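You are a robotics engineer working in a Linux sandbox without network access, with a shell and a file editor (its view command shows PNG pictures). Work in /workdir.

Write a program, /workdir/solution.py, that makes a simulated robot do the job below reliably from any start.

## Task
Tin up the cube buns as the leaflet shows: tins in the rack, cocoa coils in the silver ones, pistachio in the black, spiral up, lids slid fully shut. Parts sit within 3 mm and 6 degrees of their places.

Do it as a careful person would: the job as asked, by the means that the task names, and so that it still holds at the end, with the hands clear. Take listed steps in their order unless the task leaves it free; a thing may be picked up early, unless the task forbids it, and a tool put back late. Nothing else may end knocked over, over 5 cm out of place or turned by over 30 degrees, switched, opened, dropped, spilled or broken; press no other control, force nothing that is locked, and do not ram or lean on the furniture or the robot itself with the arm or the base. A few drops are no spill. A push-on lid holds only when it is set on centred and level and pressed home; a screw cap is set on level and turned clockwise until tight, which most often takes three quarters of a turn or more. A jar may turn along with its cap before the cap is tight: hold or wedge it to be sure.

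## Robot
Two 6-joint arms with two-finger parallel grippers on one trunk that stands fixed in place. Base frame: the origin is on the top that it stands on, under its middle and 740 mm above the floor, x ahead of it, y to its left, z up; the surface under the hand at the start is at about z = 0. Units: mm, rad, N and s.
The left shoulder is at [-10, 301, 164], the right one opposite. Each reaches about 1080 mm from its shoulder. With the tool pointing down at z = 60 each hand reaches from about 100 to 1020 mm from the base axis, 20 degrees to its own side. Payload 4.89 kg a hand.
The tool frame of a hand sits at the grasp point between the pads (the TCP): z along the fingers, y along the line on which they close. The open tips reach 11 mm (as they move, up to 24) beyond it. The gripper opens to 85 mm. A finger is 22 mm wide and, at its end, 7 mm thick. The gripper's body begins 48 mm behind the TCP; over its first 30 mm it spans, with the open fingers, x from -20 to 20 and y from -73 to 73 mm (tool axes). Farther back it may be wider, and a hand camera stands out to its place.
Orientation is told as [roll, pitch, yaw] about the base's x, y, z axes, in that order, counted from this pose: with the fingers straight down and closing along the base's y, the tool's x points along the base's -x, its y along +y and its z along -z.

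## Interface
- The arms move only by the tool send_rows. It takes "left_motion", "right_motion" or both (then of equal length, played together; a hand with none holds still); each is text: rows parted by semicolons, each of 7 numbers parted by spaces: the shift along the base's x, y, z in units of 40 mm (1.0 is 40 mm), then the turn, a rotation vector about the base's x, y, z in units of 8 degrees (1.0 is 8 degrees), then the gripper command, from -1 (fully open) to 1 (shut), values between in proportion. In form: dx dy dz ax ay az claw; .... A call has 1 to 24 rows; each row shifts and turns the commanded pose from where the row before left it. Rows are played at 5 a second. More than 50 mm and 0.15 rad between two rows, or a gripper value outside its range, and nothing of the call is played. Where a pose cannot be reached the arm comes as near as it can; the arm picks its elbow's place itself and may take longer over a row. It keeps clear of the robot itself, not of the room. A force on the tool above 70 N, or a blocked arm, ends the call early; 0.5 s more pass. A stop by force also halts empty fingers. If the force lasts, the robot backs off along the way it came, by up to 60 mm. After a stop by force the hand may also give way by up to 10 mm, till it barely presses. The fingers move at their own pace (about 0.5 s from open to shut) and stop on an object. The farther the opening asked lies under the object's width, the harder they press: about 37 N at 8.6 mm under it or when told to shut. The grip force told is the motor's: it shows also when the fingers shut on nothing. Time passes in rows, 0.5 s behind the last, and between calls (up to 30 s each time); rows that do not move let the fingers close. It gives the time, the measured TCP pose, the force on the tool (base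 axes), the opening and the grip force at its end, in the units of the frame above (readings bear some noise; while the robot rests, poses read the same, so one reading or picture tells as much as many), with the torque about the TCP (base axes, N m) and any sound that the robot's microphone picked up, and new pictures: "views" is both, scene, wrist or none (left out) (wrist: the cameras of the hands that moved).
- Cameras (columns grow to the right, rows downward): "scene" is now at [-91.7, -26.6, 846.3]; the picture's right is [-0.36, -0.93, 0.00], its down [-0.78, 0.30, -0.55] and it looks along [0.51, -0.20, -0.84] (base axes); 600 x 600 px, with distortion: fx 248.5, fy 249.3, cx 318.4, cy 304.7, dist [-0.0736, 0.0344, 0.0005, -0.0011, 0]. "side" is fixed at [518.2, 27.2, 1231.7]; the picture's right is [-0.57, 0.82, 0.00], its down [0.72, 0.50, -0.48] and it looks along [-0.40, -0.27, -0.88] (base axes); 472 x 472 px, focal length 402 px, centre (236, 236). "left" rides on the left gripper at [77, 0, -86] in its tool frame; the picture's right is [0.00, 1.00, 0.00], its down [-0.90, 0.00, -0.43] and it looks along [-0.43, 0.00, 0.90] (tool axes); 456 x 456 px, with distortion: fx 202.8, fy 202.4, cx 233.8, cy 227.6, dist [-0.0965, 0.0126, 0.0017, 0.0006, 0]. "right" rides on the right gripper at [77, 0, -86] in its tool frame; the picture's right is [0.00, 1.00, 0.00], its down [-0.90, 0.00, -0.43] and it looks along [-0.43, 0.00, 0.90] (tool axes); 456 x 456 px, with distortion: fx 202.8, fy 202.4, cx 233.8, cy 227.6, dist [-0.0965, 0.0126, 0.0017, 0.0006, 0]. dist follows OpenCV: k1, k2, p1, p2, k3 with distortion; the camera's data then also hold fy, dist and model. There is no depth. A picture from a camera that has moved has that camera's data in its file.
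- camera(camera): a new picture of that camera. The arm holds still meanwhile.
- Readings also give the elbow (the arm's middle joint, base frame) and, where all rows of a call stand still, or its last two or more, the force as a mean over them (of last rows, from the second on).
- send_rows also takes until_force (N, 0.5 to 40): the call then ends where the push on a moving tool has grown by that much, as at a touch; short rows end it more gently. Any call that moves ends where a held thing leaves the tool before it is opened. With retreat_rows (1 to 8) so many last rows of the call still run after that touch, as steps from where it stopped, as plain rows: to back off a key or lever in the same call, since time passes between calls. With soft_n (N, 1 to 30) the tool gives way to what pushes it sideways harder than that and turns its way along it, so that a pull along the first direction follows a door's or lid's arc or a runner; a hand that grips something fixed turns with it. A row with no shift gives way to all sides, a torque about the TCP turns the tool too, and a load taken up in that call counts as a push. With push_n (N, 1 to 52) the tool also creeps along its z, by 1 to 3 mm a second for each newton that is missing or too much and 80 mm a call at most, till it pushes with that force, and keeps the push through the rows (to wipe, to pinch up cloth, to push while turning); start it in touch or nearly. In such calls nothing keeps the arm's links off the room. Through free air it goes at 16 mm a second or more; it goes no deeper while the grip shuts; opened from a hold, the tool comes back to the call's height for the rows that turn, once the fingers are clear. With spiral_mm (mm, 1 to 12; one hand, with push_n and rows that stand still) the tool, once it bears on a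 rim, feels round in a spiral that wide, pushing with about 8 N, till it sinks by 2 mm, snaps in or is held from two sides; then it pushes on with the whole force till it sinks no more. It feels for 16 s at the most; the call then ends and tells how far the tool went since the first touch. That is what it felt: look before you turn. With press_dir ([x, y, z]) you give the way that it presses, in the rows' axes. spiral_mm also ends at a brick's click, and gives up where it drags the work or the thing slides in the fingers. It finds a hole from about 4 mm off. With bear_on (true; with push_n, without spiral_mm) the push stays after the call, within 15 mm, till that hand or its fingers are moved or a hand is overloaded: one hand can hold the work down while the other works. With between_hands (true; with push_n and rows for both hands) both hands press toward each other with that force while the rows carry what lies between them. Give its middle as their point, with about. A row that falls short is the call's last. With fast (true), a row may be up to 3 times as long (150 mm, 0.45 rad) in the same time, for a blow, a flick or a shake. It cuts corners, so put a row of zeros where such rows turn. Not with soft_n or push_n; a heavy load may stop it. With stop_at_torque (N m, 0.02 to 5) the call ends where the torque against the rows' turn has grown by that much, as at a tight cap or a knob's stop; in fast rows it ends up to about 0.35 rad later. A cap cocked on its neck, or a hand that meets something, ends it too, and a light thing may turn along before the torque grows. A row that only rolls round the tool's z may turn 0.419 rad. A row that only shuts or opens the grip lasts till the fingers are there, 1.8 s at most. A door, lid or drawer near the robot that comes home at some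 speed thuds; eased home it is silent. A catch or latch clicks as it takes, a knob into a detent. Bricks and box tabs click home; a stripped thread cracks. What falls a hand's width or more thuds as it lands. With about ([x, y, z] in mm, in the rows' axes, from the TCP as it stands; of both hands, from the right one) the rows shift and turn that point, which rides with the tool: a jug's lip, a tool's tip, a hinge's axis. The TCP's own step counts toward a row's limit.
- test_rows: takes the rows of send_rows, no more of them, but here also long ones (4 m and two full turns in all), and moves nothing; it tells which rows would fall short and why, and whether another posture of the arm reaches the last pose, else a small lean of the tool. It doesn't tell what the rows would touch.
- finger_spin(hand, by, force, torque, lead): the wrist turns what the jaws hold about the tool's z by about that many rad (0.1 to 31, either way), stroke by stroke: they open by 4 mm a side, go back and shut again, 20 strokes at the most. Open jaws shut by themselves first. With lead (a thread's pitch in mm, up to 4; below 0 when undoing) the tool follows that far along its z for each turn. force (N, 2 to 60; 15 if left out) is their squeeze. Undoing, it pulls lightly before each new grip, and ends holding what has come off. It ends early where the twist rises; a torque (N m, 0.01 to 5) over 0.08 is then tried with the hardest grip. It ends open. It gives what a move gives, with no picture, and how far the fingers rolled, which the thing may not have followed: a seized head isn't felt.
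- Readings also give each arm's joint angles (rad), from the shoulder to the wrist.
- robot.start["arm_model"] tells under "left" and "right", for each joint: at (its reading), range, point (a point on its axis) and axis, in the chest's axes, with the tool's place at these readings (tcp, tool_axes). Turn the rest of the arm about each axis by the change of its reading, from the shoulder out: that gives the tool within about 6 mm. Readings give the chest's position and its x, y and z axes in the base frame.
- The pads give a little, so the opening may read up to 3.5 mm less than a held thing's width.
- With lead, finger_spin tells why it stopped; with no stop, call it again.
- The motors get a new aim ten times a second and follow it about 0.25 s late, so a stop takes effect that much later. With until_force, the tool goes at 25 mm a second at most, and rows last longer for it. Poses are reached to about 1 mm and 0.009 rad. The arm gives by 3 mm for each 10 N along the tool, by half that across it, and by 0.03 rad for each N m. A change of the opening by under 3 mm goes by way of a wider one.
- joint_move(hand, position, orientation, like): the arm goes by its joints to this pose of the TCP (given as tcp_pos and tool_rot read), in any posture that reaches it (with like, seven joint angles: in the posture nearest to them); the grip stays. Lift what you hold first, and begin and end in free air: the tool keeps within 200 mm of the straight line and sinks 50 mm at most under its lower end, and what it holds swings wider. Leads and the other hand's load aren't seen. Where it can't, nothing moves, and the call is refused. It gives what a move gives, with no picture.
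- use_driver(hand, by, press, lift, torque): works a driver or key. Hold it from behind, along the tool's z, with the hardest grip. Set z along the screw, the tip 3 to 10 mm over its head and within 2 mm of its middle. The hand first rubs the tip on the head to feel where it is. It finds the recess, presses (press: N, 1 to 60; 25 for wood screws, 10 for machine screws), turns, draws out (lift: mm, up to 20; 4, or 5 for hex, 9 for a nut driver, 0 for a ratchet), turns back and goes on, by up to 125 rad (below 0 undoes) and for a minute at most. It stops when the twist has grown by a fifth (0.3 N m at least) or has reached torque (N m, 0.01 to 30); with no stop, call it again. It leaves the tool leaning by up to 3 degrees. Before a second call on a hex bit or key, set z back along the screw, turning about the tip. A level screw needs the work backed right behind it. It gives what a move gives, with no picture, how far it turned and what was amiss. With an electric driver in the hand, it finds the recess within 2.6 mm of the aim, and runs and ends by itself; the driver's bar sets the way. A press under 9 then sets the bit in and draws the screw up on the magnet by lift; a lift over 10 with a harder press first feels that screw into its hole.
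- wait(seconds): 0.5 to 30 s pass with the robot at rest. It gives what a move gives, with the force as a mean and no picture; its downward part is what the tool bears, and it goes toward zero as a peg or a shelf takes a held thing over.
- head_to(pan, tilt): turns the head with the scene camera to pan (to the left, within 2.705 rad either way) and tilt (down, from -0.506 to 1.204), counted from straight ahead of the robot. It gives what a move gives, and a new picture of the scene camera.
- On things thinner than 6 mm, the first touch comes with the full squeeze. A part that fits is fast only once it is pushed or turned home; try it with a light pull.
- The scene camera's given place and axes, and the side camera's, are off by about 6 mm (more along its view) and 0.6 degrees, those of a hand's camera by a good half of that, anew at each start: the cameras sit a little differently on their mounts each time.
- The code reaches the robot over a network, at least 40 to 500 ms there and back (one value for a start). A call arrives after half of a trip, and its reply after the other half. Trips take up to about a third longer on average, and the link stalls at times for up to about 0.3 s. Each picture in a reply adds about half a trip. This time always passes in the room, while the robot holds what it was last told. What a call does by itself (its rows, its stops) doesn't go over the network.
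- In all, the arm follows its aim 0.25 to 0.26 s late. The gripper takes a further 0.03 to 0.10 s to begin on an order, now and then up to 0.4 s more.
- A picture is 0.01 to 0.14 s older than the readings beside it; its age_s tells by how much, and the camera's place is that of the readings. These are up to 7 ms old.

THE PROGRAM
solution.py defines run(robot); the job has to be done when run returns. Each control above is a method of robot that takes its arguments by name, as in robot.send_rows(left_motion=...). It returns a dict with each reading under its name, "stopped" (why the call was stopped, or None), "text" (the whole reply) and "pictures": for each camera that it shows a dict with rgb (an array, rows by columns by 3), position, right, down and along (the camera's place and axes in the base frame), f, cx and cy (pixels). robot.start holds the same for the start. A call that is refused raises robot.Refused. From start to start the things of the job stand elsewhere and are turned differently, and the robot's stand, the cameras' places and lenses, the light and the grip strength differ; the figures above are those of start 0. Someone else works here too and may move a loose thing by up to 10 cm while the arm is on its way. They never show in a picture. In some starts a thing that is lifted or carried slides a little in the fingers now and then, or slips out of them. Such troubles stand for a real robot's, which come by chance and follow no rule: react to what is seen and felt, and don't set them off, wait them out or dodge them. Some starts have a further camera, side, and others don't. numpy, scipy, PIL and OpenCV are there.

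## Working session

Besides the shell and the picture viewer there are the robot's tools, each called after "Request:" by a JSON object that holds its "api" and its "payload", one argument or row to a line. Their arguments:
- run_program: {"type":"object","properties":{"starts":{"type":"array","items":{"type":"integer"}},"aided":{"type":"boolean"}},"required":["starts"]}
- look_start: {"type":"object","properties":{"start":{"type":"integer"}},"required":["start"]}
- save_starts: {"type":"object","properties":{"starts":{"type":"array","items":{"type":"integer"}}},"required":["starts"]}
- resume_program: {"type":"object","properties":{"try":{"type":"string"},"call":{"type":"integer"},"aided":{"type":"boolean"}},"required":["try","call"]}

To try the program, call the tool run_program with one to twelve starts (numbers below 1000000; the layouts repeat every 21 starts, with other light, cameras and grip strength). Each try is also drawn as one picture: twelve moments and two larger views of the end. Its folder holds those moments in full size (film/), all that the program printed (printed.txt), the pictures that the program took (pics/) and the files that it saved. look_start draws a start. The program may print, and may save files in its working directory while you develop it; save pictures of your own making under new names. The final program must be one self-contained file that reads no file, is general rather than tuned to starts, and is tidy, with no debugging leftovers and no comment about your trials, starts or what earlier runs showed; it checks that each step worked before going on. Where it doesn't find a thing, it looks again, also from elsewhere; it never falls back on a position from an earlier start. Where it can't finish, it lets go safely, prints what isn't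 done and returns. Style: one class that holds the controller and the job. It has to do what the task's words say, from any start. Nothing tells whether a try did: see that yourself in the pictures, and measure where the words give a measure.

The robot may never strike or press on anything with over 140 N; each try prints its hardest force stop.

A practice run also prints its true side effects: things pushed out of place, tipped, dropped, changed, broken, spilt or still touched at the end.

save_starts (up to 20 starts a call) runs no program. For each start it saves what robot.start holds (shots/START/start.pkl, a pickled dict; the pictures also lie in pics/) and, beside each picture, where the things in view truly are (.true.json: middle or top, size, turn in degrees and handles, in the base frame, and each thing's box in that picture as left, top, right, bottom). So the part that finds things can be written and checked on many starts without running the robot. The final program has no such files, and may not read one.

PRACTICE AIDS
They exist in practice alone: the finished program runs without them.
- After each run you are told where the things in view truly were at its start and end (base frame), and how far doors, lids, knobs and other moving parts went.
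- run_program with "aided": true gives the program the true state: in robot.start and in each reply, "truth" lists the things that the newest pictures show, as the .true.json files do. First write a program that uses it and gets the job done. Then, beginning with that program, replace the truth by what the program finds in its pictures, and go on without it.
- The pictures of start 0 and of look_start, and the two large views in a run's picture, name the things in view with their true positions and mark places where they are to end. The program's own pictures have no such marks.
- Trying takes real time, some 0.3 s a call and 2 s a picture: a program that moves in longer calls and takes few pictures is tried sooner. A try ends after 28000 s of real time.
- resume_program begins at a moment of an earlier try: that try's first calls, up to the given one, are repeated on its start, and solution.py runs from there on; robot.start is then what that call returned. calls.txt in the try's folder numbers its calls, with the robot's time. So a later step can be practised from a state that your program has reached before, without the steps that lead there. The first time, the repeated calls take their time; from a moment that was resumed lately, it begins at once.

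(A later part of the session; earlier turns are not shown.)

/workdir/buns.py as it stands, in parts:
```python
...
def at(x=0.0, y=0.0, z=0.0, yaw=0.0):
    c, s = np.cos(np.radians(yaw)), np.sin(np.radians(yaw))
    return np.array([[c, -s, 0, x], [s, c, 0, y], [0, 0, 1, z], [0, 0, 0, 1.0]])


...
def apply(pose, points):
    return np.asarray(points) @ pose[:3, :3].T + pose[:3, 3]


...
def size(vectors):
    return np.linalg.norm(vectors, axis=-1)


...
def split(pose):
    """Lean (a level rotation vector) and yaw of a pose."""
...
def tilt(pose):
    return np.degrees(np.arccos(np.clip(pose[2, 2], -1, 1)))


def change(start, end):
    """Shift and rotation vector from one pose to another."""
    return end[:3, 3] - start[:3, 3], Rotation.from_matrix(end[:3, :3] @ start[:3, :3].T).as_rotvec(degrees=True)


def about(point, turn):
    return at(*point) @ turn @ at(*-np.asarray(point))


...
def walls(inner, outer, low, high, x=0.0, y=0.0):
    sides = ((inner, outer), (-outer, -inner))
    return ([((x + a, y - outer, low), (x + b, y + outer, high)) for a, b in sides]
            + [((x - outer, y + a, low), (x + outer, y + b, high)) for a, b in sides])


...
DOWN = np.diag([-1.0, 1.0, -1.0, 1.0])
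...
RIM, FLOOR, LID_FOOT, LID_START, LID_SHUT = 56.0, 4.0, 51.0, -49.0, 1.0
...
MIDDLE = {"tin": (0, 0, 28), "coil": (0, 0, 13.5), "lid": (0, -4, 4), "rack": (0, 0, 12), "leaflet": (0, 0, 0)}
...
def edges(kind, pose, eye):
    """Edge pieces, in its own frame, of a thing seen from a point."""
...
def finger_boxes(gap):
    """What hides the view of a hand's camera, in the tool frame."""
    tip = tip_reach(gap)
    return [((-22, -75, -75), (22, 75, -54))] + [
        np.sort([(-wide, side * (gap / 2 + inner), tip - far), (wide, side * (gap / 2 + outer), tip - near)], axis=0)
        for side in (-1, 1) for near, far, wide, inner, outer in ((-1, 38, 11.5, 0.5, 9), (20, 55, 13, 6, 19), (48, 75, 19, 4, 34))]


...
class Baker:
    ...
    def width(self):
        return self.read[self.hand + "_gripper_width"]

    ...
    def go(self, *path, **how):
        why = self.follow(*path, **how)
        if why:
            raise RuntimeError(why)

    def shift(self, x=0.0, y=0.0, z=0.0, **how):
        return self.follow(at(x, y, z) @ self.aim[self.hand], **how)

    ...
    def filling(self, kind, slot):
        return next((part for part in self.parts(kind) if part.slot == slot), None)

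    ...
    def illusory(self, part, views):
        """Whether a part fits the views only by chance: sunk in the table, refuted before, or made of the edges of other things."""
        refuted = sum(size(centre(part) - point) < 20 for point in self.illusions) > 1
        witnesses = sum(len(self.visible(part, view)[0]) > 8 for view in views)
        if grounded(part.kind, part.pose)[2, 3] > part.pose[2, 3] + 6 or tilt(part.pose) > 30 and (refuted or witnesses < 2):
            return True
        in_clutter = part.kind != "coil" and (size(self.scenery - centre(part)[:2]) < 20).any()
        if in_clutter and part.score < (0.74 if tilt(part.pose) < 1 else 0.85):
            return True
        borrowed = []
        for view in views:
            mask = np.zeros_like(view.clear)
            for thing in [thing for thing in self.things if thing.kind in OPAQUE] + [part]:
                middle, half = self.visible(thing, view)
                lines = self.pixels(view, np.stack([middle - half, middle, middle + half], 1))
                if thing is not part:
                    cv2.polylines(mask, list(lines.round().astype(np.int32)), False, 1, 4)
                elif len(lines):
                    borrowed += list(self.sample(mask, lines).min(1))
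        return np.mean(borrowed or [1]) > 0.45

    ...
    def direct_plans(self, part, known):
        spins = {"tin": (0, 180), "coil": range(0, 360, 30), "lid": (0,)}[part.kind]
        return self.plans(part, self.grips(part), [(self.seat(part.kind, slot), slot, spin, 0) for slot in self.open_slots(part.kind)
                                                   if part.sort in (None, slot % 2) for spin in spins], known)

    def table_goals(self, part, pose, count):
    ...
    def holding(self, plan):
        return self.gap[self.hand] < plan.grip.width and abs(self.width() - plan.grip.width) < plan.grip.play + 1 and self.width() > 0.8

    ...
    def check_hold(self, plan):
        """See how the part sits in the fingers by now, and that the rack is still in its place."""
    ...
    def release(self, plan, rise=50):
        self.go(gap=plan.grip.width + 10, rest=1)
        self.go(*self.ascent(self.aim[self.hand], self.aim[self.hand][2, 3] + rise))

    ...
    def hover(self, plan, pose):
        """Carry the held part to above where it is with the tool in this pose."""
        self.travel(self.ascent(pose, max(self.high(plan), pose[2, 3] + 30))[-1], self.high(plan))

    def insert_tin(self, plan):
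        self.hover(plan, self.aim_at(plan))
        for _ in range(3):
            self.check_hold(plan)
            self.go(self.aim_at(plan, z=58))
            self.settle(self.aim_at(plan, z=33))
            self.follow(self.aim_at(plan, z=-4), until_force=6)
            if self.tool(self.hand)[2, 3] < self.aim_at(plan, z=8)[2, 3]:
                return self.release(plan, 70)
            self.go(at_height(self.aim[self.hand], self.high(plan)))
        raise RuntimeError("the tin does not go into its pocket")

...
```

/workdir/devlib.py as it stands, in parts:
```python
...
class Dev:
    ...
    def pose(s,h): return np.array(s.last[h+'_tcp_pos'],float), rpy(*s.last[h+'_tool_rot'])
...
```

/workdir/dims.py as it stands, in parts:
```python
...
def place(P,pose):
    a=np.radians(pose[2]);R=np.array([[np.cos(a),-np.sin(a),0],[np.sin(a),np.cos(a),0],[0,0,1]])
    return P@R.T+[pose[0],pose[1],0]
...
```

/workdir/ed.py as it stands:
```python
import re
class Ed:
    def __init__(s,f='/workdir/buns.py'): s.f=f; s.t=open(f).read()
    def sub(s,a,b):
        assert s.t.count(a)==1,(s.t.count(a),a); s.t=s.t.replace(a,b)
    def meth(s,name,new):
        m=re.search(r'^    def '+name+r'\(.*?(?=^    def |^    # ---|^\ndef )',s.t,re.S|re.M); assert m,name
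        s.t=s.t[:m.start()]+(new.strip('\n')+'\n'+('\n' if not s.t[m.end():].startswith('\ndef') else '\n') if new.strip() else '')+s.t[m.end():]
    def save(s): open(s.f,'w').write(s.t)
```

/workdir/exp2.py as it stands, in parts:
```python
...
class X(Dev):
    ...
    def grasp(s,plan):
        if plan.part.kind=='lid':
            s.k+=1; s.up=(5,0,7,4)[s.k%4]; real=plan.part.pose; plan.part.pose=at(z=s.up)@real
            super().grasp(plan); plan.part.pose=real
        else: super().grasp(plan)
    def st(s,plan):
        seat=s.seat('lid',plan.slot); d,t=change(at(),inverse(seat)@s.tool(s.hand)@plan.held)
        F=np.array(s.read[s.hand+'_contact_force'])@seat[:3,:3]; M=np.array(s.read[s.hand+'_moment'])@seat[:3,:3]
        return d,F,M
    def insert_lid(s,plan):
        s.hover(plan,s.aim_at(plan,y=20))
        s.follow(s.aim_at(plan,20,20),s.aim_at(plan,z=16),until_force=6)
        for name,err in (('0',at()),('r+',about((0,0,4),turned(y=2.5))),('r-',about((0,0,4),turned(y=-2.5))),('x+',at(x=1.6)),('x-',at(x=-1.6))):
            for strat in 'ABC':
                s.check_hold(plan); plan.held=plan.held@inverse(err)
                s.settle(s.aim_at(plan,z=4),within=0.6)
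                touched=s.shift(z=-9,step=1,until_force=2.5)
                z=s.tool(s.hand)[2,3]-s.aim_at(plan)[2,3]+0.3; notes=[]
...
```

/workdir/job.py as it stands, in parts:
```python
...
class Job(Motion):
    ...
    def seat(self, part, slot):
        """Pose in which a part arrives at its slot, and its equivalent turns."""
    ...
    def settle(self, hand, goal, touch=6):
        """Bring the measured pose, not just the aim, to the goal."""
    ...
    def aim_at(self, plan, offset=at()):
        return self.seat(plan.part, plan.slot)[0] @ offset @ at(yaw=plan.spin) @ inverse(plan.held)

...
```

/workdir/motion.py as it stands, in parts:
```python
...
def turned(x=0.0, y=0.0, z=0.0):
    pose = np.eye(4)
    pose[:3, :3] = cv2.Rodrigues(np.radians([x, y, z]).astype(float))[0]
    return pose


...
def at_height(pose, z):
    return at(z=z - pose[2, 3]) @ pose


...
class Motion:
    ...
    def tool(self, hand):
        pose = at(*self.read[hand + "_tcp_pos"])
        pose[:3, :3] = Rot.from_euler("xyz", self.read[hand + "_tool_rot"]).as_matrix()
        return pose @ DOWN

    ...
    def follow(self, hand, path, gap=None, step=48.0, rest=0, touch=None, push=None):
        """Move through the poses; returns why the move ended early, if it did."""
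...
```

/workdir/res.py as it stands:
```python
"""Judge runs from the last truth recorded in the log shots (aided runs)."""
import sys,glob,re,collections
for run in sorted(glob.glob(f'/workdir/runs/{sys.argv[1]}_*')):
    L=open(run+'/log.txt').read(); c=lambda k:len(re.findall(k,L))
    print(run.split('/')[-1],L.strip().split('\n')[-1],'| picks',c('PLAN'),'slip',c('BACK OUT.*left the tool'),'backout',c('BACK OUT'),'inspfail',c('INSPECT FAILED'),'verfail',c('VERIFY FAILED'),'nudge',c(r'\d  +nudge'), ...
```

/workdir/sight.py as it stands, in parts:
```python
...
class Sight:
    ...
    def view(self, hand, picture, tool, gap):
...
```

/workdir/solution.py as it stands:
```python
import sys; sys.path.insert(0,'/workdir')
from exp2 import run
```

```bash
cd /workdir; python - <<'E'
from ed import Ed
e=Ed()
e.meth('insert_lid','''
    def lopsidedness(self, plan):
        """The mean torque about the middle line of the held lid, in N m."""
        lid, torques = self.tool(self.hand) @ plan.held, []
        lever = (self.tool(self.hand) - lid)[:3, 3] / 1000
        for _ in range(3):
            self.read = self.robot.wait(seconds=0.5)
            torques.append(self.read[self.hand + "_moment"] + np.cross(lever, self.read[self.hand + "_contact_force"]))
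        return np.mean(torques, 0) @ lid[:3, 1]

    def lay_lid(self, plan):
        """Lay the held lid on the near ends of the flanges and roll it till it bears on both; returns its height over its seat."""
        self.settle(self.aim_at(plan, z=4), within=0.6)
        if not self.shift(z=-9, step=1, until_force=2.5):
            return np.inf
        z, before = self.tool(self.hand)[2, 3] - self.aim_at(plan)[2, 3], 0
        for _ in range(4):
            self.follow(self.aim_at(plan, z=z - 1), step=1)
            torque = self.lopsidedness(plan)
            if abs(torque) < 0.02:
                break
            overshot = torque * before < 0
            plan.held = plan.held @ about(MIDDLE["lid"], turned(y=-np.sign(torque) * (0.5 if overshot else 1)))
            if overshot:
                break
            z, before = z - 0.45, torque
        return z + 0.3

    def slide_lid(self, plan, z):
        """Slide the held lid to its stop; once it runs on the flanges, ease it up where it drags. Returns whether it got there."""
        if self.follow(self.aim_at(plan, 24, z), step=4, until_force=6):
            return False
        for ease in (0.3, 1.0):
            if not self.follow(self.aim_at(plan, 44, z + ease), step=4, until_force=6):
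                self.follow(self.aim_at(plan, 52.5, z + ease), step=1.5, until_force=9)
                return True
        return False

    def insert_lid(self, plan):
        self.hover(plan, self.aim_at(plan, y=20))
        self.follow(self.aim_at(plan, 20, 20), self.aim_at(plan, z=16), until_force=6)
        for _ in range(2):
            self.check_hold(plan)
            z = self.lay_lid(plan)
            if abs(z) < 4 and self.slide_lid(plan, z):
                return self.release(plan)
            if not self.holding(plan):
                break
            self.follow(at_height(self.aim_at(plan, -8), self.aim[self.hand][2, 3]), step=4, until_force=12)
            self.go(self.aim_at(plan, -8, 16), self.aim_at(plan, z=16), until_force=8)
        raise RuntimeError("the lid does not slide on")
''')
e.save()
E
python - <<'E'
import re
t=open('/workdir/exp2.py').read()
a=t.index('    def insert_lid'); b=t.index('def run')
t=t[:a]+'''    def lopsidedness(s,plan):
        r=super().lopsidedness(plan); s.tq.append(f"{100*r:.0f}/{s.read[s.hand+'_mean force'][2]:.1f}"); return r
    tq=[]
    def insert_lid(s,plan):
        s.hover(plan,s.aim_at(plan,y=20))
        s.follow(s.aim_at(plan,20,20),s.aim_at(plan,z=16),until_force=6)
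        for r in ((2.5,0),(-2.5,0))[(s.k//2)%2] if s.k<5 else ():
            s.check_hold(plan); h0=plan.held; plan.held=plan.held@about((0,0,4),turned(y=-r)); s.tq=[]
            z=s.lay_lid(plan); left=change(plan.held,h0)[1]@h0[:3,1]
            ok=abs(z)<4 and s.slide_lid(plan,z); d,F,M=s.st(plan)
            print(f"lid{s.k} up{s.up} lean{tilt(plan.place@DOWN):.0f} r{r} {'OK ' if ok else 'JAM'} z{z:.1f} left{left:.1f}",*s.tq,'|',d,F,file=s.ef,flush=True)
            if not s.holding(plan): raise RuntimeError('lost')
            if ok and r==0: return s.release(plan)
            s.shift(*s.seat('lid',plan.slot)[:3,1]*(-8-d[1]),step=8,until_force=14)
            s.go(s.aim_at(plan,-8,16),s.aim_at(plan,z=16),until_force=8)
        return super().insert_lid(plan)
'''+t[b:]
t=t.replace('(5,0,7,4)','(5,0,6,0)')
open('/workdir/exp3.py','w').write(t)
E
printf "import sys; sys.path.insert(0,'/workdir')\nfrom exp3 import run\n" > solution.py; python -c "import exp3"
```

```text
(no output)
```

Request:
{"api": "run_program", "payload": {
  "starts": [173,175,178,180,182],
  "aided": true
}}

```text
start 173: the program ran to its end; ended at 523 s after 484 calls; force stops 0; side effects: none; picture: runs/038_start173/film.png
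truly, at the start (base frame, mm): tin rack middle [252.0, -50.0, 15.0], turned -90.0 degrees; cube tin middle [245.0, 206.0, 28.0], turned -75.0 degrees; cocoa dough coil middle [154.0, -88.0, 14.0], turned 162.0 degrees; sliding lid middle [256.0, -340.0, 13.0], turned -92.0 degrees; cube tin middle [242.0, 315.0, 28.0], turned -95.0 degrees; pistachio dough coil middle [428.0, -197.0, 19.0], turned 145.0 degrees; sliding lid middle [44.0, -284.0, 13.0], turned -158.0 degrees; cube tin middle [73.0, 268.0, 28.0], turned 20.0 degrees; cocoa dough coil middle [78.0, -165.0, 14.0], turned 41.0 degrees; sliding lid middle [423.0, -402.0, 13.0], turned -4.0 degrees; cube tin middle [347.0, 187.0, 28.0], turned 176.0 degrees; pistachio dough coil middle [395.0, 31.0, 22.0], turned -55.0 degrees; sliding lid middle [360.0, -302.0, 13.0], turned -71.0 degrees; leaflet middle [588.0, 56.0, 133.0], turned -87.0 degrees; pastry board middle [405.0, -39.0, 4.0], turned -84.0 degrees; brownie pack middle [146.0, -785.0, 9.0], turned -4.0 degrees
truly, at the end (base frame, mm): tin rack middle [253.0, -50.0, 15.0], turned -90.0 degrees; cube tin middle [262.0, 82.0, 31.0], turned -90.0 degrees; cocoa dough coil middle [154.0, -88.0, 14.0], turned 162.0 degrees; sliding lid middle [264.0, -8.0, 67.0], turned -90.0 degrees; cube tin middle [263.0, -181.0, 31.0], turned -90.0 degrees; pistachio dough coil middle [428.0, -197.0, 19.0], turned 145.0 degrees; sliding lid middle [265.0, -181.0, 67.0], turned -90.0 degrees; cube tin middle [263.0, -94.0, 31.0], turned 90.0 degrees; cocoa dough coil middle [78.0, -165.0, 14.0], turned 41.0 degrees; sliding lid middle [264.0, -95.0, 67.0], turned -90.0 degrees; cube tin middle [263.0, -7.0, 31.0], turned -90.0 degrees; pistachio dough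 coil middle [395.0, 31.0, 22.0], turned -55.0 degrees; sliding lid middle [263.0, 83.0, 67.0], turned -90.0 degrees; pastry board middle [405.0, -39.0, 4.0], turned -84.0 degrees
Not in place: coil 1, coil 2, coil 3, coil 4

start 175: the program ran to its end; ended at 563 s after 468 calls; force stops 0; side effects: none; picture: runs/038_start175/film.png
truly, at the start (base frame, mm): tin rack middle [252.0, 50.0, 15.0], turned -90.0 degrees; cube tin middle [92.0, 287.0, 28.0], turned 50.0 degrees; cocoa dough coil middle [438.0, -148.0, 14.0], turned -147.0 degrees; sliding lid middle [129.0, -200.0, 13.0], turned 140.0 degrees; cube tin middle [361.0, 410.0, 28.0], turned -42.0 degrees; pistachio dough coil middle [444.0, 106.0, 14.0], turned -28.0 degrees; sliding lid middle [172.0, -335.0, 13.0], turned -160.0 degrees; cube tin middle [190.0, 396.0, 28.0], turned -30.0 degrees; cocoa dough coil middle [344.0, -51.0, 22.0], turned 37.0 degrees; sliding lid middle [468.0, -392.0, 13.0], turned -122.0 degrees; cube tin middle [448.0, 282.0, 28.0], turned 176.0 degrees; pistachio dough coil middle [143.0, -83.0, 14.0], turned -130.0 degrees; sliding lid middle [289.0, -232.0, 13.0], turned 131.0 degrees; leaflet middle [610.0, 63.0, 133.0], turned -86.0 degrees; pastry board middle [376.0, 50.0, 4.0], turned -90.0 degrees
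truly, at the end (base frame, mm): tin rack middle [253.0, 50.0, 15.0], turned -90.0 degrees; cube tin middle [263.0, 7.0, 31.0], turned 90.0 degrees; cocoa dough coil middle [438.0, -148.0, 14.0], turned -147.0 degrees; sliding lid middle [264.0, 8.0, 67.0], turned -90.0 degrees; cube tin middle [263.0, -81.0, 31.0], turned -90.0 degrees; pistachio dough coil middle [444.0, 106.0, 14.0], turned -28.0 degrees; sliding lid middle [264.0, -80.0, 67.0], turned -90.0 degrees; cube tin middle [262.0, 183.0, 31.0], turned -90.0 degrees; cocoa dough coil middle [344.0, -51.0, 22.0], turned 37.0 degrees; sliding lid middle [264.0, 96.0, 67.0], turned -90.0 degrees; cube tin middle [263.0, 95.0, 31.0], turned -90.0 degrees; pistachio dough coil middle [143.0, -83.0, 14.0], turned -130.0 degrees; sliding lid middle [263.0, 184.0, 67.0], turned -90.0 degrees; pastry board middle [376.0, 50.0, 4.0], turned -90.0 degrees; leaflet middle [610.0, 63.0, 133.0], turned -86.0 degrees
Not in place: coil 1, coil 2, coil 3, coil 4

start 178: the program ran to its end; ended at 594 s after 496 calls; force stops 0; side effects: none; picture: runs/038_start178/film.png
truly, at the start (base frame, mm): tin rack middle [129.0, 8.0, 15.0], turned -88.0 degrees; cube tin middle [386.0, 369.0, 28.0], turned 93.0 degrees; cocoa dough coil middle [409.0, 183.0, 22.0], turned 142.0 degrees; sliding lid middle [263.0, -107.0, 13.0], turned 113.0 degrees; cube tin middle [217.0, 249.0, 28.0], turned 166.0 degrees; pistachio dough coil middle [415.0, -114.0, 14.0], turned 137.0 degrees; sliding lid middle [174.0, -332.0, 13.0], turned 109.0 degrees; cube tin middle [406.0, 468.0, 28.0], turned -164.0 degrees; cocoa dough coil middle [455.0, 84.0, 22.0], turned 129.0 degrees; sliding lid middle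 [317.0, -220.0, 13.0], turned 165.0 degrees; cube tin middle [216.0, 338.0, 28.0], turned -98.0 degrees; pistachio dough coil middle [237.0, 166.0, 14.0], turned -6.0 degrees; sliding lid middle [260.0, 53.0, 13.0], turned 37.0 degrees; leaflet middle [609.0, 62.0, 133.0], turned -90.0 degrees; pastry board middle [416.0, 151.0, 4.0], turned -84.0 degrees
truly, at the end (base frame, mm): tin rack middle [130.0, 8.0, 15.0], turned -88.0 degrees; cube tin middle [135.0, 141.0, 31.0], turned -88.0 degrees; cocoa dough coil middle [409.0, 183.0, 22.0], turned 142.0 degrees; sliding lid middle [136.0, 140.0, 67.0], turned -88.0 degrees; cube tin middle [144.0, -122.0, 31.0], turned -88.0 degrees; pistachio dough coil middle [415.0, -114.0, 14.0], turned 137.0 degrees; sliding lid middle [142.0, -35.0, 67.0], turned -88.0 degrees; cube tin middle [141.0, -35.0, 31.0], turned -88.0 degrees; cocoa dough coil middle [455.0, 84.0, 22.0], turned 129.0 degrees; sliding lid middle [145.0, -122.0, 67.0], turned -88.0 degrees; cube tin middle [138.0, 53.0, 31.0], turned -88.0 degrees; pistachio dough coil middle [237.0, 166.0, 14.0], turned -6.0 degrees; sliding lid middle [139.0, 53.0, 67.0], turned -88.0 degrees; pastry board middle [416.0, 151.0, 4.0], turned -84.0 degrees; leaflet middle [609.0, 62.0, 133.0], turned -90.0 degrees
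Trouble with a tin: the fingers did not close on the part
Not in place: coil 1, coil 2, coil 3, coil 4

start 180: the program ran to its end; ended at 581 s after 483 calls; force stops 0; side effects: none; picture: runs/038_start180/film.png
truly, at the start (base frame, mm): tin rack middle [248.0, -138.0, 15.0], turned -90.0 degrees; cube tin middle [242.0, 118.0, 28.0], turned 14.0 degrees; cocoa dough coil middle [375.0, -159.0, 22.0], turned 71.0 degrees; sliding lid middle [254.0, -554.0, 13.0], turned 12.0 degrees; cube tin middle [487.0, 122.0, 28.0], turned 8.0 degrees; pistachio dough coil middle [261.0, -446.0, 14.0], turned 79.0 degrees; sliding lid middle [33.0, -258.0, 13.0], turned 1.0 degrees; cube tin middle [181.0, 220.0, 28.0], turned -60.0 degrees; cocoa dough coil middle [392.0, -337.0, 22.0], turned -105.0 degrees; sliding lid middle [137.0, -257.0, 13.0], turned 8.0 degrees; cube tin middle [377.0, 122.0, 28.0], turned -84.0 degrees; pistachio dough coil middle [426.0, 25.0, 14.0], turned -107.0 degrees; sliding lid middle [91.0, -154.0, 13.0], turned 127.0 degrees; leaflet middle [603.0, -182.0, 133.0], turned -82.0 degrees; pastry board middle [391.0, -231.0, 4.0], turned -83.0 degrees
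truly, at the end (base frame, mm): tin rack middle [249.0, -138.0, 15.0], turned -89.0 degrees; cube tin middle [257.0, -6.0, 31.0], turned 92.0 degrees; cocoa dough coil middle [375.0, -159.0, 22.0], turned 71.0 degrees; sliding lid middle [258.0, -6.0, 67.0], turned -88.0 degrees; cube tin middle [259.0, -94.0, 31.0], turned 91.0 degrees; pistachio dough coil middle [261.0, -446.0, 14.0], turned 79.0 degrees; sliding lid middle [261.0, -271.0, 67.0], turned -89.0 degrees; cube tin middle [259.0, -183.0, 31.0], turned -90.0 degrees; cocoa dough coil middle [392.0, -337.0, 22.0], turned -105.0 degrees; sliding lid middle [260.0, -183.0, 67.0], turned -90.0 degrees; cube tin middle [260.0, -271.0, 31.0], turned -89.0 degrees; pistachio dough coil middle [426.0, 25.0, 14.0], turned -107.0 degrees; sliding lid middle [260.0, -95.0, 67.0], turned -89.0 degrees; pastry board middle [391.0, -231.0, 4.0], turned -83.0 degrees
Trouble with a lid: the held thing left the tool
Trouble with a lid: the fingers did not close on the part
Trouble with a lid: the fingers did not close on the part
Not in place: coil 1, coil 2, coil 3, coil 4

start 182: the program ran to its end; ended at 748 s after 605 calls; force stops 0; side effects: none; picture: runs/038_start182/film.png
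truly, at the start (base frame, mm): tin rack middle [212.0, -91.0, 15.0], turned -90.0 degrees; cube tin middle [40.0, 99.0, 28.0], turned -160.0 degrees; cocoa dough coil middle [162.0, 199.0, 14.0], turned 150.0 degrees; sliding lid middle [334.0, -329.0, 13.0], turned 112.0 degrees; cube tin middle [66.0, 273.0, 28.0], turned -125.0 degrees; pistachio dough coil middle [-1.0, -245.0, 14.0], turned -125.0 degrees; sliding lid middle [216.0, -390.0, 13.0], turned -91.0 degrees; cube tin middle [369.0, 269.0, 28.0], turned -153.0 degrees; cocoa dough coil middle [306.0, 34.0, 22.0], turned -23.0 degrees; sliding lid middle [97.0, -189.0, 13.0], turned 154.0 degrees; cube tin middle [94.0, -75.0, 28.0], turned 85.0 degrees; pistachio dough coil middle [400.0, -94.0, 14.0], turned -16.0 degrees; sliding lid middle [325.0, -510.0, 13.0], turned -98.0 degrees; leaflet middle [542.0, -159.0, 133.0], turned -90.0 degrees; pastry board middle [326.0, -100.0, 4.0], turned -90.0 degrees
truly, at the end (base frame, mm): tin rack middle [212.0, -91.0, 15.0], turned -90.0 degrees; cube tin middle [222.0, -135.0, 31.0], turned -90.0 degrees; cocoa dough coil middle [162.0, 199.0, 14.0], turned 150.0 degrees; sliding lid middle [223.0, -46.0, 67.0], turned -90.0 degrees; cube tin middle [221.0, -222.0, 31.0], turned 90.0 degrees; pistachio dough coil middle [-1.0, -245.0, 14.0], turned -125.0 degrees; sliding lid middle [222.0, -222.0, 67.0], turned -90.0 degrees; cube tin middle [223.0, 42.0, 31.0], turned -90.0 degrees; cocoa dough coil middle [306.0, 34.0, 22.0], turned -23.0 degrees; sliding lid middle [224.0, 42.0, 67.0], turned -90.0 degrees; cube tin middle [222.0, -47.0, 31.0], turned 90.0 degrees; pistachio dough coil middle [400.0, -94.0, 14.0], turned -16.0 degrees; sliding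 lid middle [222.0, -135.0, 67.0], turned -90.0 degrees; pastry board middle [326.0, -100.0, 4.0], turned -90.0 degrees; leaflet middle [542.0, -159.0, 133.0], turned -90.0 degrees
Trouble with a lid: the fingers did not close on the part
Trouble with a lid: the lid does not slide on
Trouble with a lid: the held thing left the tool
Not in place: coil 1, coil 2, coil 3, coil 4
```

```bash
cd /workdir; for r in runs/038_*; do echo == $r; sed 's/  */ /g' $r/exp.txt; done; python res.py 038
```

```text
== runs/038_start173
lid1 up0 lean0 r2.5 JAM z0.7 left0.0 -7/2.0 -7/2.1 -7/2.1 9/2.7 | [-0. 29.9 0.9] [-0.1 -0. 4. ]
lid1 up0 lean0 r0 OK z2.0 left0.0 -0/1.6 | [ 0.2 50.2 2.3] [-0.4 -2. 0.1]
lid2 up6 lean0 r-2.5 OK z1.2 left-0.0 6/1.4 3/1.9 6/2.1 -5/2.1 | [-0.4 50.3 2.5] [ 0.9 -7.2 4.5]
lid2 up6 lean0 r0 OK z2.5 left0.0 -1/1.1 | [ 0.2 50.3 3.2] [ 1.1 -6.6 4.1]
lid3 up0 lean45 r-2.5 OK z1.4 left0.0 7/2.3 8/2.8 10/4.3 -5/3.4 | [-0.9 50.4 1.7] [ 1.1 -5.2 5.9]
lid3 up0 lean45 r0 OK z1.8 left0.5 9/2.5 -9/3.0 | [ 0.5 50.3 2.2] [-1.3 -5.4 3.1]
lid4 up5 lean30 r2.5 JAM z-1.6 left0.0 -7/1.8 -8/1.8 -6/2.2 11/2.5 | [ 0.3 41.8 0.4] [0.8 0.2 4.1]
lid4 up5 lean30 r0 OK z0.0 left0.0 1/1.6 | [-0.1 51.6 1.1] [-0.7 -4.3 4.6]
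== runs/038_start175
lid1 up0 lean0 r2.5 JAM z2.0 left0.0 -7/1.9 -11/2.5 -11/2.8 7/2.8 | [ 0.9 10.1 1.9] [ 1.4 -0.4 1. ]
lid1 up0 lean0 r0 OK z2.2 left0.0 -0/1.8 | [ 0.4 51.4 3.4] [ 1.8 -4.2 1.2]
lid2 up6 lean0 r-2.5 OK z1.2 left0.5 6/1.5 5/1.5 9/2.1 -1/1.8 | [ 0.1 50.8 1.8] [ 1.3 -4.7 3.5]
lid2 up6 lean0 r0 OK z1.9 left0.5 3/1.6 -8/2.6 | [ 0.1 51.1 2.5] [ 0.4 -6.3 5.1]
lid3 up0 lean15 r-2.5 OK z0.5 left-0.0 7/2.8 8/2.5 9/3.1 -7/2.9 | [ 0.4 49.9 1. ] [ 1.4 -1.1 0.6]
lid3 up0 lean15 r0 OK z0.9 left-0.5 -3/1.9 8/2.4 | [ 0.2 50.8 1.7] [ 1.7 -8. 5.3]
lid4 up5 lean45 r2.5 OK z1.2 left-0.0 -4/1.0 -9/2.1 -9/1.9 9/2.7 | [ 0.3 51.5 2.2] [ 0. -5.1 4.1]
lid4 up5 lean45 r0 OK z1.7 left0.0 0/1.4 | [ 0. 51.5 1.9] [ 0.6 -5.2 2.2]
== runs/038_start178
lid1 up0 lean0 r2.5 OK z2.2 left0.5 -5/1.5 -5/1.3 -1/0.6 | [-0.4 51.7 2.3] [-1. -2.8 1.2]
lid1 up0 lean0 r0 OK z2.1 left0.0 1/1.8 | [ 0.5 51.9 2.8] [ 1.2 -2.4 0.7]
lid2 up6 lean30 r-2.5 OK z-2.6 left-0.0 5/1.2 5/1.8 8/1.7 -8/2.3 | [-0.2 49.9 -1.1] [-0.8 -7.7 7.9]
lid2 up6 lean30 r0 OK z-2.6 left0.5 2/1.8 -9/2.2 | [-0. 50.9 -1.1] [0.1 0.1 3.2]
lid3 up0 lean15 r-2.5 OK z1.3 left-0.0 6/2.2 8/2.2 4/1.6 -7/2.4 | [ 0.7 51.2 1.7] [ 0.5 -2.3 0.1]
lid3 up0 lean15 r0 OK z1.6 left0.0 2/2.2 | [-0. 51.1 2. ] [-0.1 -3.3 1.3]
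== runs/038_start180
lid1 up0 lean0 r2.5 OK z0.9 left0.0 -4/1.6 -8/2.1 -8/2.0 8/2.7 | [-0.1 50. 1.5] [ 0.7 -6.5 3.5]
lid1 up0 lean0 r0 OK z1.1 left0.0 -0/1.6 | [ 0.4 50.1 1.5] [ 1.3 -5.4 3.2]
lid3 up0 lean15 r-2.5 OK z0.5 left0.0 9/2.0 4/1.9 4/1.9 -9/2.8 | [-0.1 50.4 1. ] [-0.9 -4.7 4. ]
lid3 up0 lean15 r0 OK z0.9 left0.0 -1/1.3 | [-0.7 50.9 1.6] [-1. -4.2 1.2]
== runs/038_start182
lid1 up0 lean0 r2.5 OK z2.5 left-0.5 -7/2.0 -6/2.3 -7/1.9 0/2.3 | [-0.2 51.5 2.9] [ 1. -3.5 0.9]
lid1 up0 lean0 r0 OK z2.7 left0.0 0/2.4 | [-0.5 51.7 3.3] [ 0. -3. 0.6]
lid2 up6 lean15 r-2.5 OK z0.3 left-0.0 6/1.4 2/1.3 5/1.3 -4/0.9 | [-0.4 50.6 1.6] [-1.2 -6. 5.2]
lid2 up6 lean15 r0 OK z0.6 left-0.5 -5/1.6 7/2.3 | [ 0.5 50.5 2.2] [ 1.8 -5.1 6.8]
lid3 up0 lean15 r-2.5 JAM z0.6 left-0.0 8/2.5 12/4.2 11/3.6 -5/4.5 | [ 0.3 12.2 0.7] [-1.5 0.6 3.1]
lid3 up0 lean15 r0 JAM z0.2 left0.5 10/2.6 -9/3.7 | [-0.8 7.3 0.7] [-0.8 0.3 0.9]
038_start173 523 #78 END cpu 17 | picks 9 slip 0 backout 0 inspfail 1 verfail 0 nudge 0 askew 0 jam 0 pour 0 noplan 0 err 0 | Not in place: coil 1, coil 2, coil 3, coil 4
038_start175 563 #74 END cpu 14 | picks 8 slip 0 backout 0 inspfail 0 verfail 0 nudge 0 askew 0 jam 0 pour 0 noplan 0 err 0 | Not in place: coil 1, coil 2, coil 3, coil 4
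038_start178 594 #84 END cpu 23 | picks 10 slip 0 backout 1 inspfail 0 verfail 0 nudge 0 askew 0 jam 0 pour 0 noplan 0 err 0 | Not in place: coil 1, coil 2, coil 3, coil 4
038_start180 581 #88 END cpu 25 | picks 11 slip 1 backout 3 inspfail 0 verfail 0 nudge 0 askew 0 jam 0 pour 0 noplan 0 err 0 | Not in place: coil 1, coil 2, coil 3, coil 4
038_start182 748 #93 END cpu 19 | picks 11 slip 1 backout 3 inspfail 0 verfail 0 nudge 0 askew 0 jam 0 pour 0 noplan 0 err 0 | Not in place: coil 1, coil 2, coil 3, coil 4
```

```bash
cd /workdir; python - <<'E'
from ed import Ed
e=Ed()
e.meth('lay_lid','''
    def lay_lid(self, plan):
        """Lower the held lid's lip onto the near ends of the flanges; returns its height over its seat."""
        self.settle(self.aim_at(plan, z=4), within=0.6)
        touched = self.shift(z=-9, step=1, until_force=2.5)
        return self.tool(self.hand)[2, 3] - self.aim_at(plan)[2, 3] if touched else np.inf

    def level_lid(self, plan, z):
        """Roll the held lid till it bears on both flanges; returns by how much."""
        roll = 0.0
        for _ in range(6):
            self.follow(self.aim_at(plan, z=z - 1 - 0.4 * abs(roll)), step=1)
            torque = self.lopsidedness(plan)
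            step = 0 if abs(torque) < 0.02 else np.sign(torque) * (0.5 if torque * roll < 0 else 1)
            plan.held = plan.held @ about(MIDDLE["lid"], turned(y=-step))
            roll += step
            if abs(step) < 1:
                break
        return abs(roll)
''')
e.meth('slide_lid','''
    def slide_lid(self, plan, z):
        """Slide the held lid to its stop, easing it up where it drags on the flanges; returns whether it got there."""
        if self.follow(self.aim_at(plan, 22, z + 0.3), step=4, until_force=6):
            return False
        for ease in (0.5, 1.2, 1.9):
            if not self.follow(self.aim_at(plan, 44, z + ease), step=4, until_force=6):
                self.follow(self.aim_at(plan, 52.5, z + ease), step=1.5, until_force=9)
                return True
        return False
''')
e.sub('''            z = self.lay_lid(plan)
            if abs(z) < 4 and self.slide_lid''','''            z = self.lay_lid(plan)
            if abs(z) < 5 and self.level_lid(plan, z) >= 1:
                z = self.lay_lid(plan)
            if abs(z) < 4 and self.slide_lid''')
e.sub('''    def insert_lid(self, plan):
''','''    def insert_lid(self, plan):
        """Slide the held lid onto its tin; where it jams, draw it back and try once more."""
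''')
e.sub('''    def insert_tin(self, plan):
''','''    def insert_tin(self, plan):
        """Lower the held tin into its pocket; where it stands on the rim, lift it and aim anew."""
''')
e.sub('''"""Whether a part fits the views only by chance: sunk in the table, refuted before, or made of the edges of other things."""''',
 '''"""Whether a part fits by chance: sunk in the table, refuted before, faint amid clutter, or made of others' edges."""''')
e.save()
E
awk 'length>130{print FILENAME":"FNR": "$0}' buns.py; python -m pyflakes buns.py 2>&1 | head; awk 'length>120' buns.py | wc -l
```

```text
buns.py:104: SURVEY = ((270, 720, 30), (450, 600, 0), (450, 380, 0), (450, 130, 0), (430, -120, 0), (330, -330, 0), (210, -130, 0), (210, 110, 0))
buns.py:120:     "lid": pieces(8, ring(6.8, (34.9, 29), y=-2.5), [(-34.9, 26.5, 6.8), (-34.9, 31.8, 9.2), (34.9, 31.8, 9.2), (34.9, 26.5, 6.8)],
buns.py:128:     "tin": walls(25.8, 27.8, 1, 56) + [((-27, -27, 1), (27, 27, 4)), ((26, -22, 54), (32, 22, 56)), ((-32, -22, 54), (-26, 22, 56))],
buns.py:168:     "lid": [(at(0, -4, 4, 90), 7, 70, 0), (at(0, -20, 4, 90), 7, 70, 40), (at(0, 12, 4, 90), 7, 70, 40), (at(0, -4, 4), 7, 63, 120),
buns.py:220:         for side in (-1, 1) for near, far, wide, inner, outer in ((-1, 38, 11.5, 0.5, 9), (20, 55, 13, 6, 19), (48, 75, 19, 4, 34))]
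buns.py:438:         view = Record(hand=self.hand, frame=frame, tool=frame @ self.rig[self.hand], image=image, fingers=finger_boxes(self.width()),
buns.py:444:             cv2.fillConvexPoly(view.clear, cv2.convexHull(self.pixels(view, apply(view.tool, corners(box))).round().astype(np.int32)), 0)
buns.py:560:         wave = (np.exp(1j * (2 * np.pi * np.hypot(x, y) / SPIRAL_PITCH + np.arctan2(y, x))) * (np.hypot(x, y) < 16)).astype(np.complex64)
buns.py:577:                 if (self.eye(view) - top[0]) @ pose[:3, 2] > 0.25 * size(self.eye(view) - top[0]) and self.shows(view, top, coil)[0]]
buns.py:636:                 field[box] += np.dstack([bb - aa, -2 * ab]) * (weight / (aa + bb + (0.06 * (np.sqrt(light) + 30)) ** 2))[..., None]
buns.py:663:             peaks = sorted(map(tuple, np.argwhere((best == maximum_filter(best, 15)) & (best > 0.1))), key=lambda peak: -best[peak])
buns.py:726:         return self.look_from([at(x - shift, SIDE[hand] * (y - shift), ABOVE_ALL, SIDE[hand] * yaw) @ DOWN for x, y, yaw in SURVEY], ABOVE_ALL)
buns.py:836:         found = [part for part in found if not any(other.evidence > part.evidence and self.overlap(part, other) for other in found)]
buns.py:911:             holds = [(0, 32, (0, 180), 70, 56, 0), (0, 34, (90, 270), 76, 64, 70), (-27, 36, (0, 180), 16, 2, 60), (27, 36, (0, 180), 16, 2, 60)]
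buns.py:921:             grips += [Record(pose=at(0, y, z, yaw) @ at(x=0.6 * tip * sine) @ DOWN @ turned(y=lean), wide=wide, width=width, play=2.5,
buns.py:922:                              cost=cost + abs(lean) + extra + 60 * (abs(lean) > 45)) for yaw in yaws if width > 2 or abs(lean) < 40]
buns.py:940:         failures = sum(h == hand and size((old - pose)[:2, 3]) < 20 and abs(old - pose)[:3, :3].max() < 0.2 for h, old in self.spoiled)
buns.py:970:         return self.plans(part, self.grips(part), [(self.seat(part.kind, slot), slot, spin, 0) for slot in self.open_slots(part.kind)
buns.py:997:                 grips.append(Record(pose=pose @ at(z=depth - tip_reach(width)), wide=min(OPEN, 1.2 * width + 8), width=width, play=6,
buns.py:1088:         shifts = [apply(ahead, shift) for shift in ((80, 0, 10), (30, 70, 10), (30, -70, 10), (-50, 0, 20), (0, 45, 20), (0, -45, 20))]
buns.py:1101:             if tin.slot is not None and (abs(local[:3, 3] - (0, -20, LID_FOOT)) < (8, 38, 9)).all() and size(change(at(), local)[1]) < 15:
buns.py:1106:         return self.gap[self.hand] < plan.grip.width and abs(self.width() - plan.grip.width) < plan.grip.play + 1 and self.width() > 0.8
buns.py:1140:         guesses = [at(z=-z) @ view.tool @ turned(y=swing) @ inverse(plan.grip.pose) for z, swing in product((-4, 0, 4, 8, 12), swings)]
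buns.py:1194:             low = at(z=self.filling("tin", plan.slot).pose[2, 3] + RIM + 2 - apply(low, hand_points(plan.grip.width))[:, 2].min()) @ low
buns.py:1323:         grips = [Record(pose=at(0, 0, COIL_HEIGHT + 2 * abs(lean) / 15, yaw) @ DOWN @ turned(y=lean) @ at(z=-tip_reach(0)), cost=3 * abs(lean))
python3.13: No module named pyflakes
63
```

```bash
cd /workdir; cp buns.py old/buns_v9.py; cat > wrap.py <<'E'
import ast,io,tokenize
src=open('buns.py').read(); L=src.split('\n')
B={104:'(430, -120',120:'[(-34.9, 26.5',128:'((26, -22',168:'(at(0, -4, 4), 7',220:'for near,',438:'fingers=',444:'cv2.convexHull',560:'* (np.hypot(x, y) < 16)',577:'and self.shows',
636:'/ (aa + bb',663:'key=lambda',726:'for x, y, yaw',836:'if not any',911:'(-27, 36',921:'wide=wide',922:'for yaw in',940:'for h, old',970:'[(self.seat',997:'width=width',
1088:'for shift in',1101:'and size(change',1106:'and self.width() > 0.8',1140:'for z, swing',1194:'- apply(low',1323:'cost=3'}
def indent(n,col):
    st=[]
    for t in tokenize.generate_tokens(io.StringIO(src).readline):
        if t.start>=(n,col): break
        if t.type==tokenize.OP and t.string in '([{': st.append(t)
        if t.type==tokenize.OP and t.string in ')]}': st.pop()
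    if not st: return None
    t=st[-1]; return t.end[1] if t.line[t.end[1]:].strip() else len(L[n-1])-len(L[n-1].lstrip())
for n,k in B.items():
    l=L[n-1]; c=l.rindex(k); i=indent(n,c)
    L[n-1]=l[:c].rstrip()+(' \\' if i is None else '')+'\n'+' '*(i or len(l)-len(l.lstrip())+(8 if l.lstrip().startswith('if') else 4))+l[c:]
t='\n'.join(L)
import re
def sub(a,b):
    global t
    t,n=re.subn(a,b,t); assert n==1,(n,a)
sub(r'fingers=finger_boxes\(self.width\(\)\),\s+shoulder=shoulder,','fingers=finger_boxes(self.width()), shoulder=shoulder,')
sub(r'\(at\(0, -4, 4\), 7, 63, 120\),\s+','(at(0, -4, 4), 7, 63, 120), ')
sub(r'play=2.5,\s+cost=','play=2.5, cost=')
sub(r'\n +if part.sort in \(None, slot % 2\) for spin','\n                           if part.sort in (None, slot % 2) for spin')
assert ast.dump(ast.parse(t))==ast.dump(ast.parse(src))
sub(r'cv2.fillConvexPoly\(view.clear,\s+cv2.convexHull\((.*)\), 0\)',r'outline = \1\n            cv2.fillConvexPoly(view.clear, cv2.convexHull(outline), 0)')
sub(r'field\[box\] \+= np.dstack\(\[bb - aa, -2 \* ab\]\) \* \(weight\s+/ \((.*)\)\)\[\.\.\., None\]',r'power = \1\n                field[box] += np.dstack([bb - aa, -2 * ab]) * (weight / power)[..., None]')
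sub(r'low = at\(z=self.filling\("tin", plan.slot\).pose\[2, 3\] \+ RIM \+ 2\s+- (apply.*min\(\))\) @ low',r'tips = \1\n            low = at(z=self.filling("tin", plan.slot).pose[2, 3] + RIM + 2 - tips) @ low')
sub(r'walls\(25.8, 27.8, 1, 56\) \+ \[\(\(-27, -27, 1\), \(27, 27, 4\)\),\s+','walls(25.8, 27.8, 1, 56)\n    + [((-27, -27, 1), (27, 27, 4)), ')
open('buns.py','w').write(t)
E
python wrap.py && diff old/buns_v9.py buns.py | grep '^>' | cut -c1-135 | grep -A1 -B1 "outline\|power\|tips =" ; awk 'length>130' buns.py | wc -l
python - <<'E'
import ast,re
src=open('/workdir/buns.py').read(); T=ast.parse(src)
names=[n.name for n in ast.walk(T) if isinstance(n,ast.FunctionDef)]+[x.id for n in T.body if isinstance(n,ast.Assign) for x in ast.walk(n.targets[0]) if isinstance(x,ast.Name)]
print('unused',[n for n in names if len(re.findall(r'\b'+n+r'\b',src))<2])
print('attrs',{a for a in re.findall(r'self\.(\w+)',src) if a not in names and not re.search(r'self\.'+a+r' =',src)})
E
printf "import sys; sys.path.insert(0,'/workdir')\nfrom dev import run\n" > solution.py
```

```text
>                       fingers=finger_boxes(self.width()), shoulder=shoulder,
>             outline = self.pixels(view, apply(view.tool, corners(box))).round().astype(np.int32)
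>             cv2.fillConvexPoly(view.clear, cv2.convexHull(outline), 0)
>         wave = (np.exp(1j * (2 * np.pi * np.hypot(x, y) / SPIRAL_PITCH + np.arctan2(y, x)))
--
>                 and self.shows(view, top, coil)[0]]
>                 power = aa + bb + (0.06 * (np.sqrt(light) + 30)) ** 2
>                 field[box] += np.dstack([bb - aa, -2 * ab]) * (weight / power)[..., None]
>             peaks = sorted(map(tuple, np.argwhere((best == maximum_filter(best, 15)) & (best > 0.1))),
--
>                    for z, swing in product((-4, 0, 4, 8, 12), swings)]
>             tips = apply(low, hand_points(plan.grip.width))[:, 2].min()
>             low = at(z=self.filling("tin", plan.slot).pose[2, 3] + RIM + 2 - tips) @ low
0
unused ['run', '__init__', 'insert_tin', 'insert_coil', 'insert_lid']
attrs set()
```

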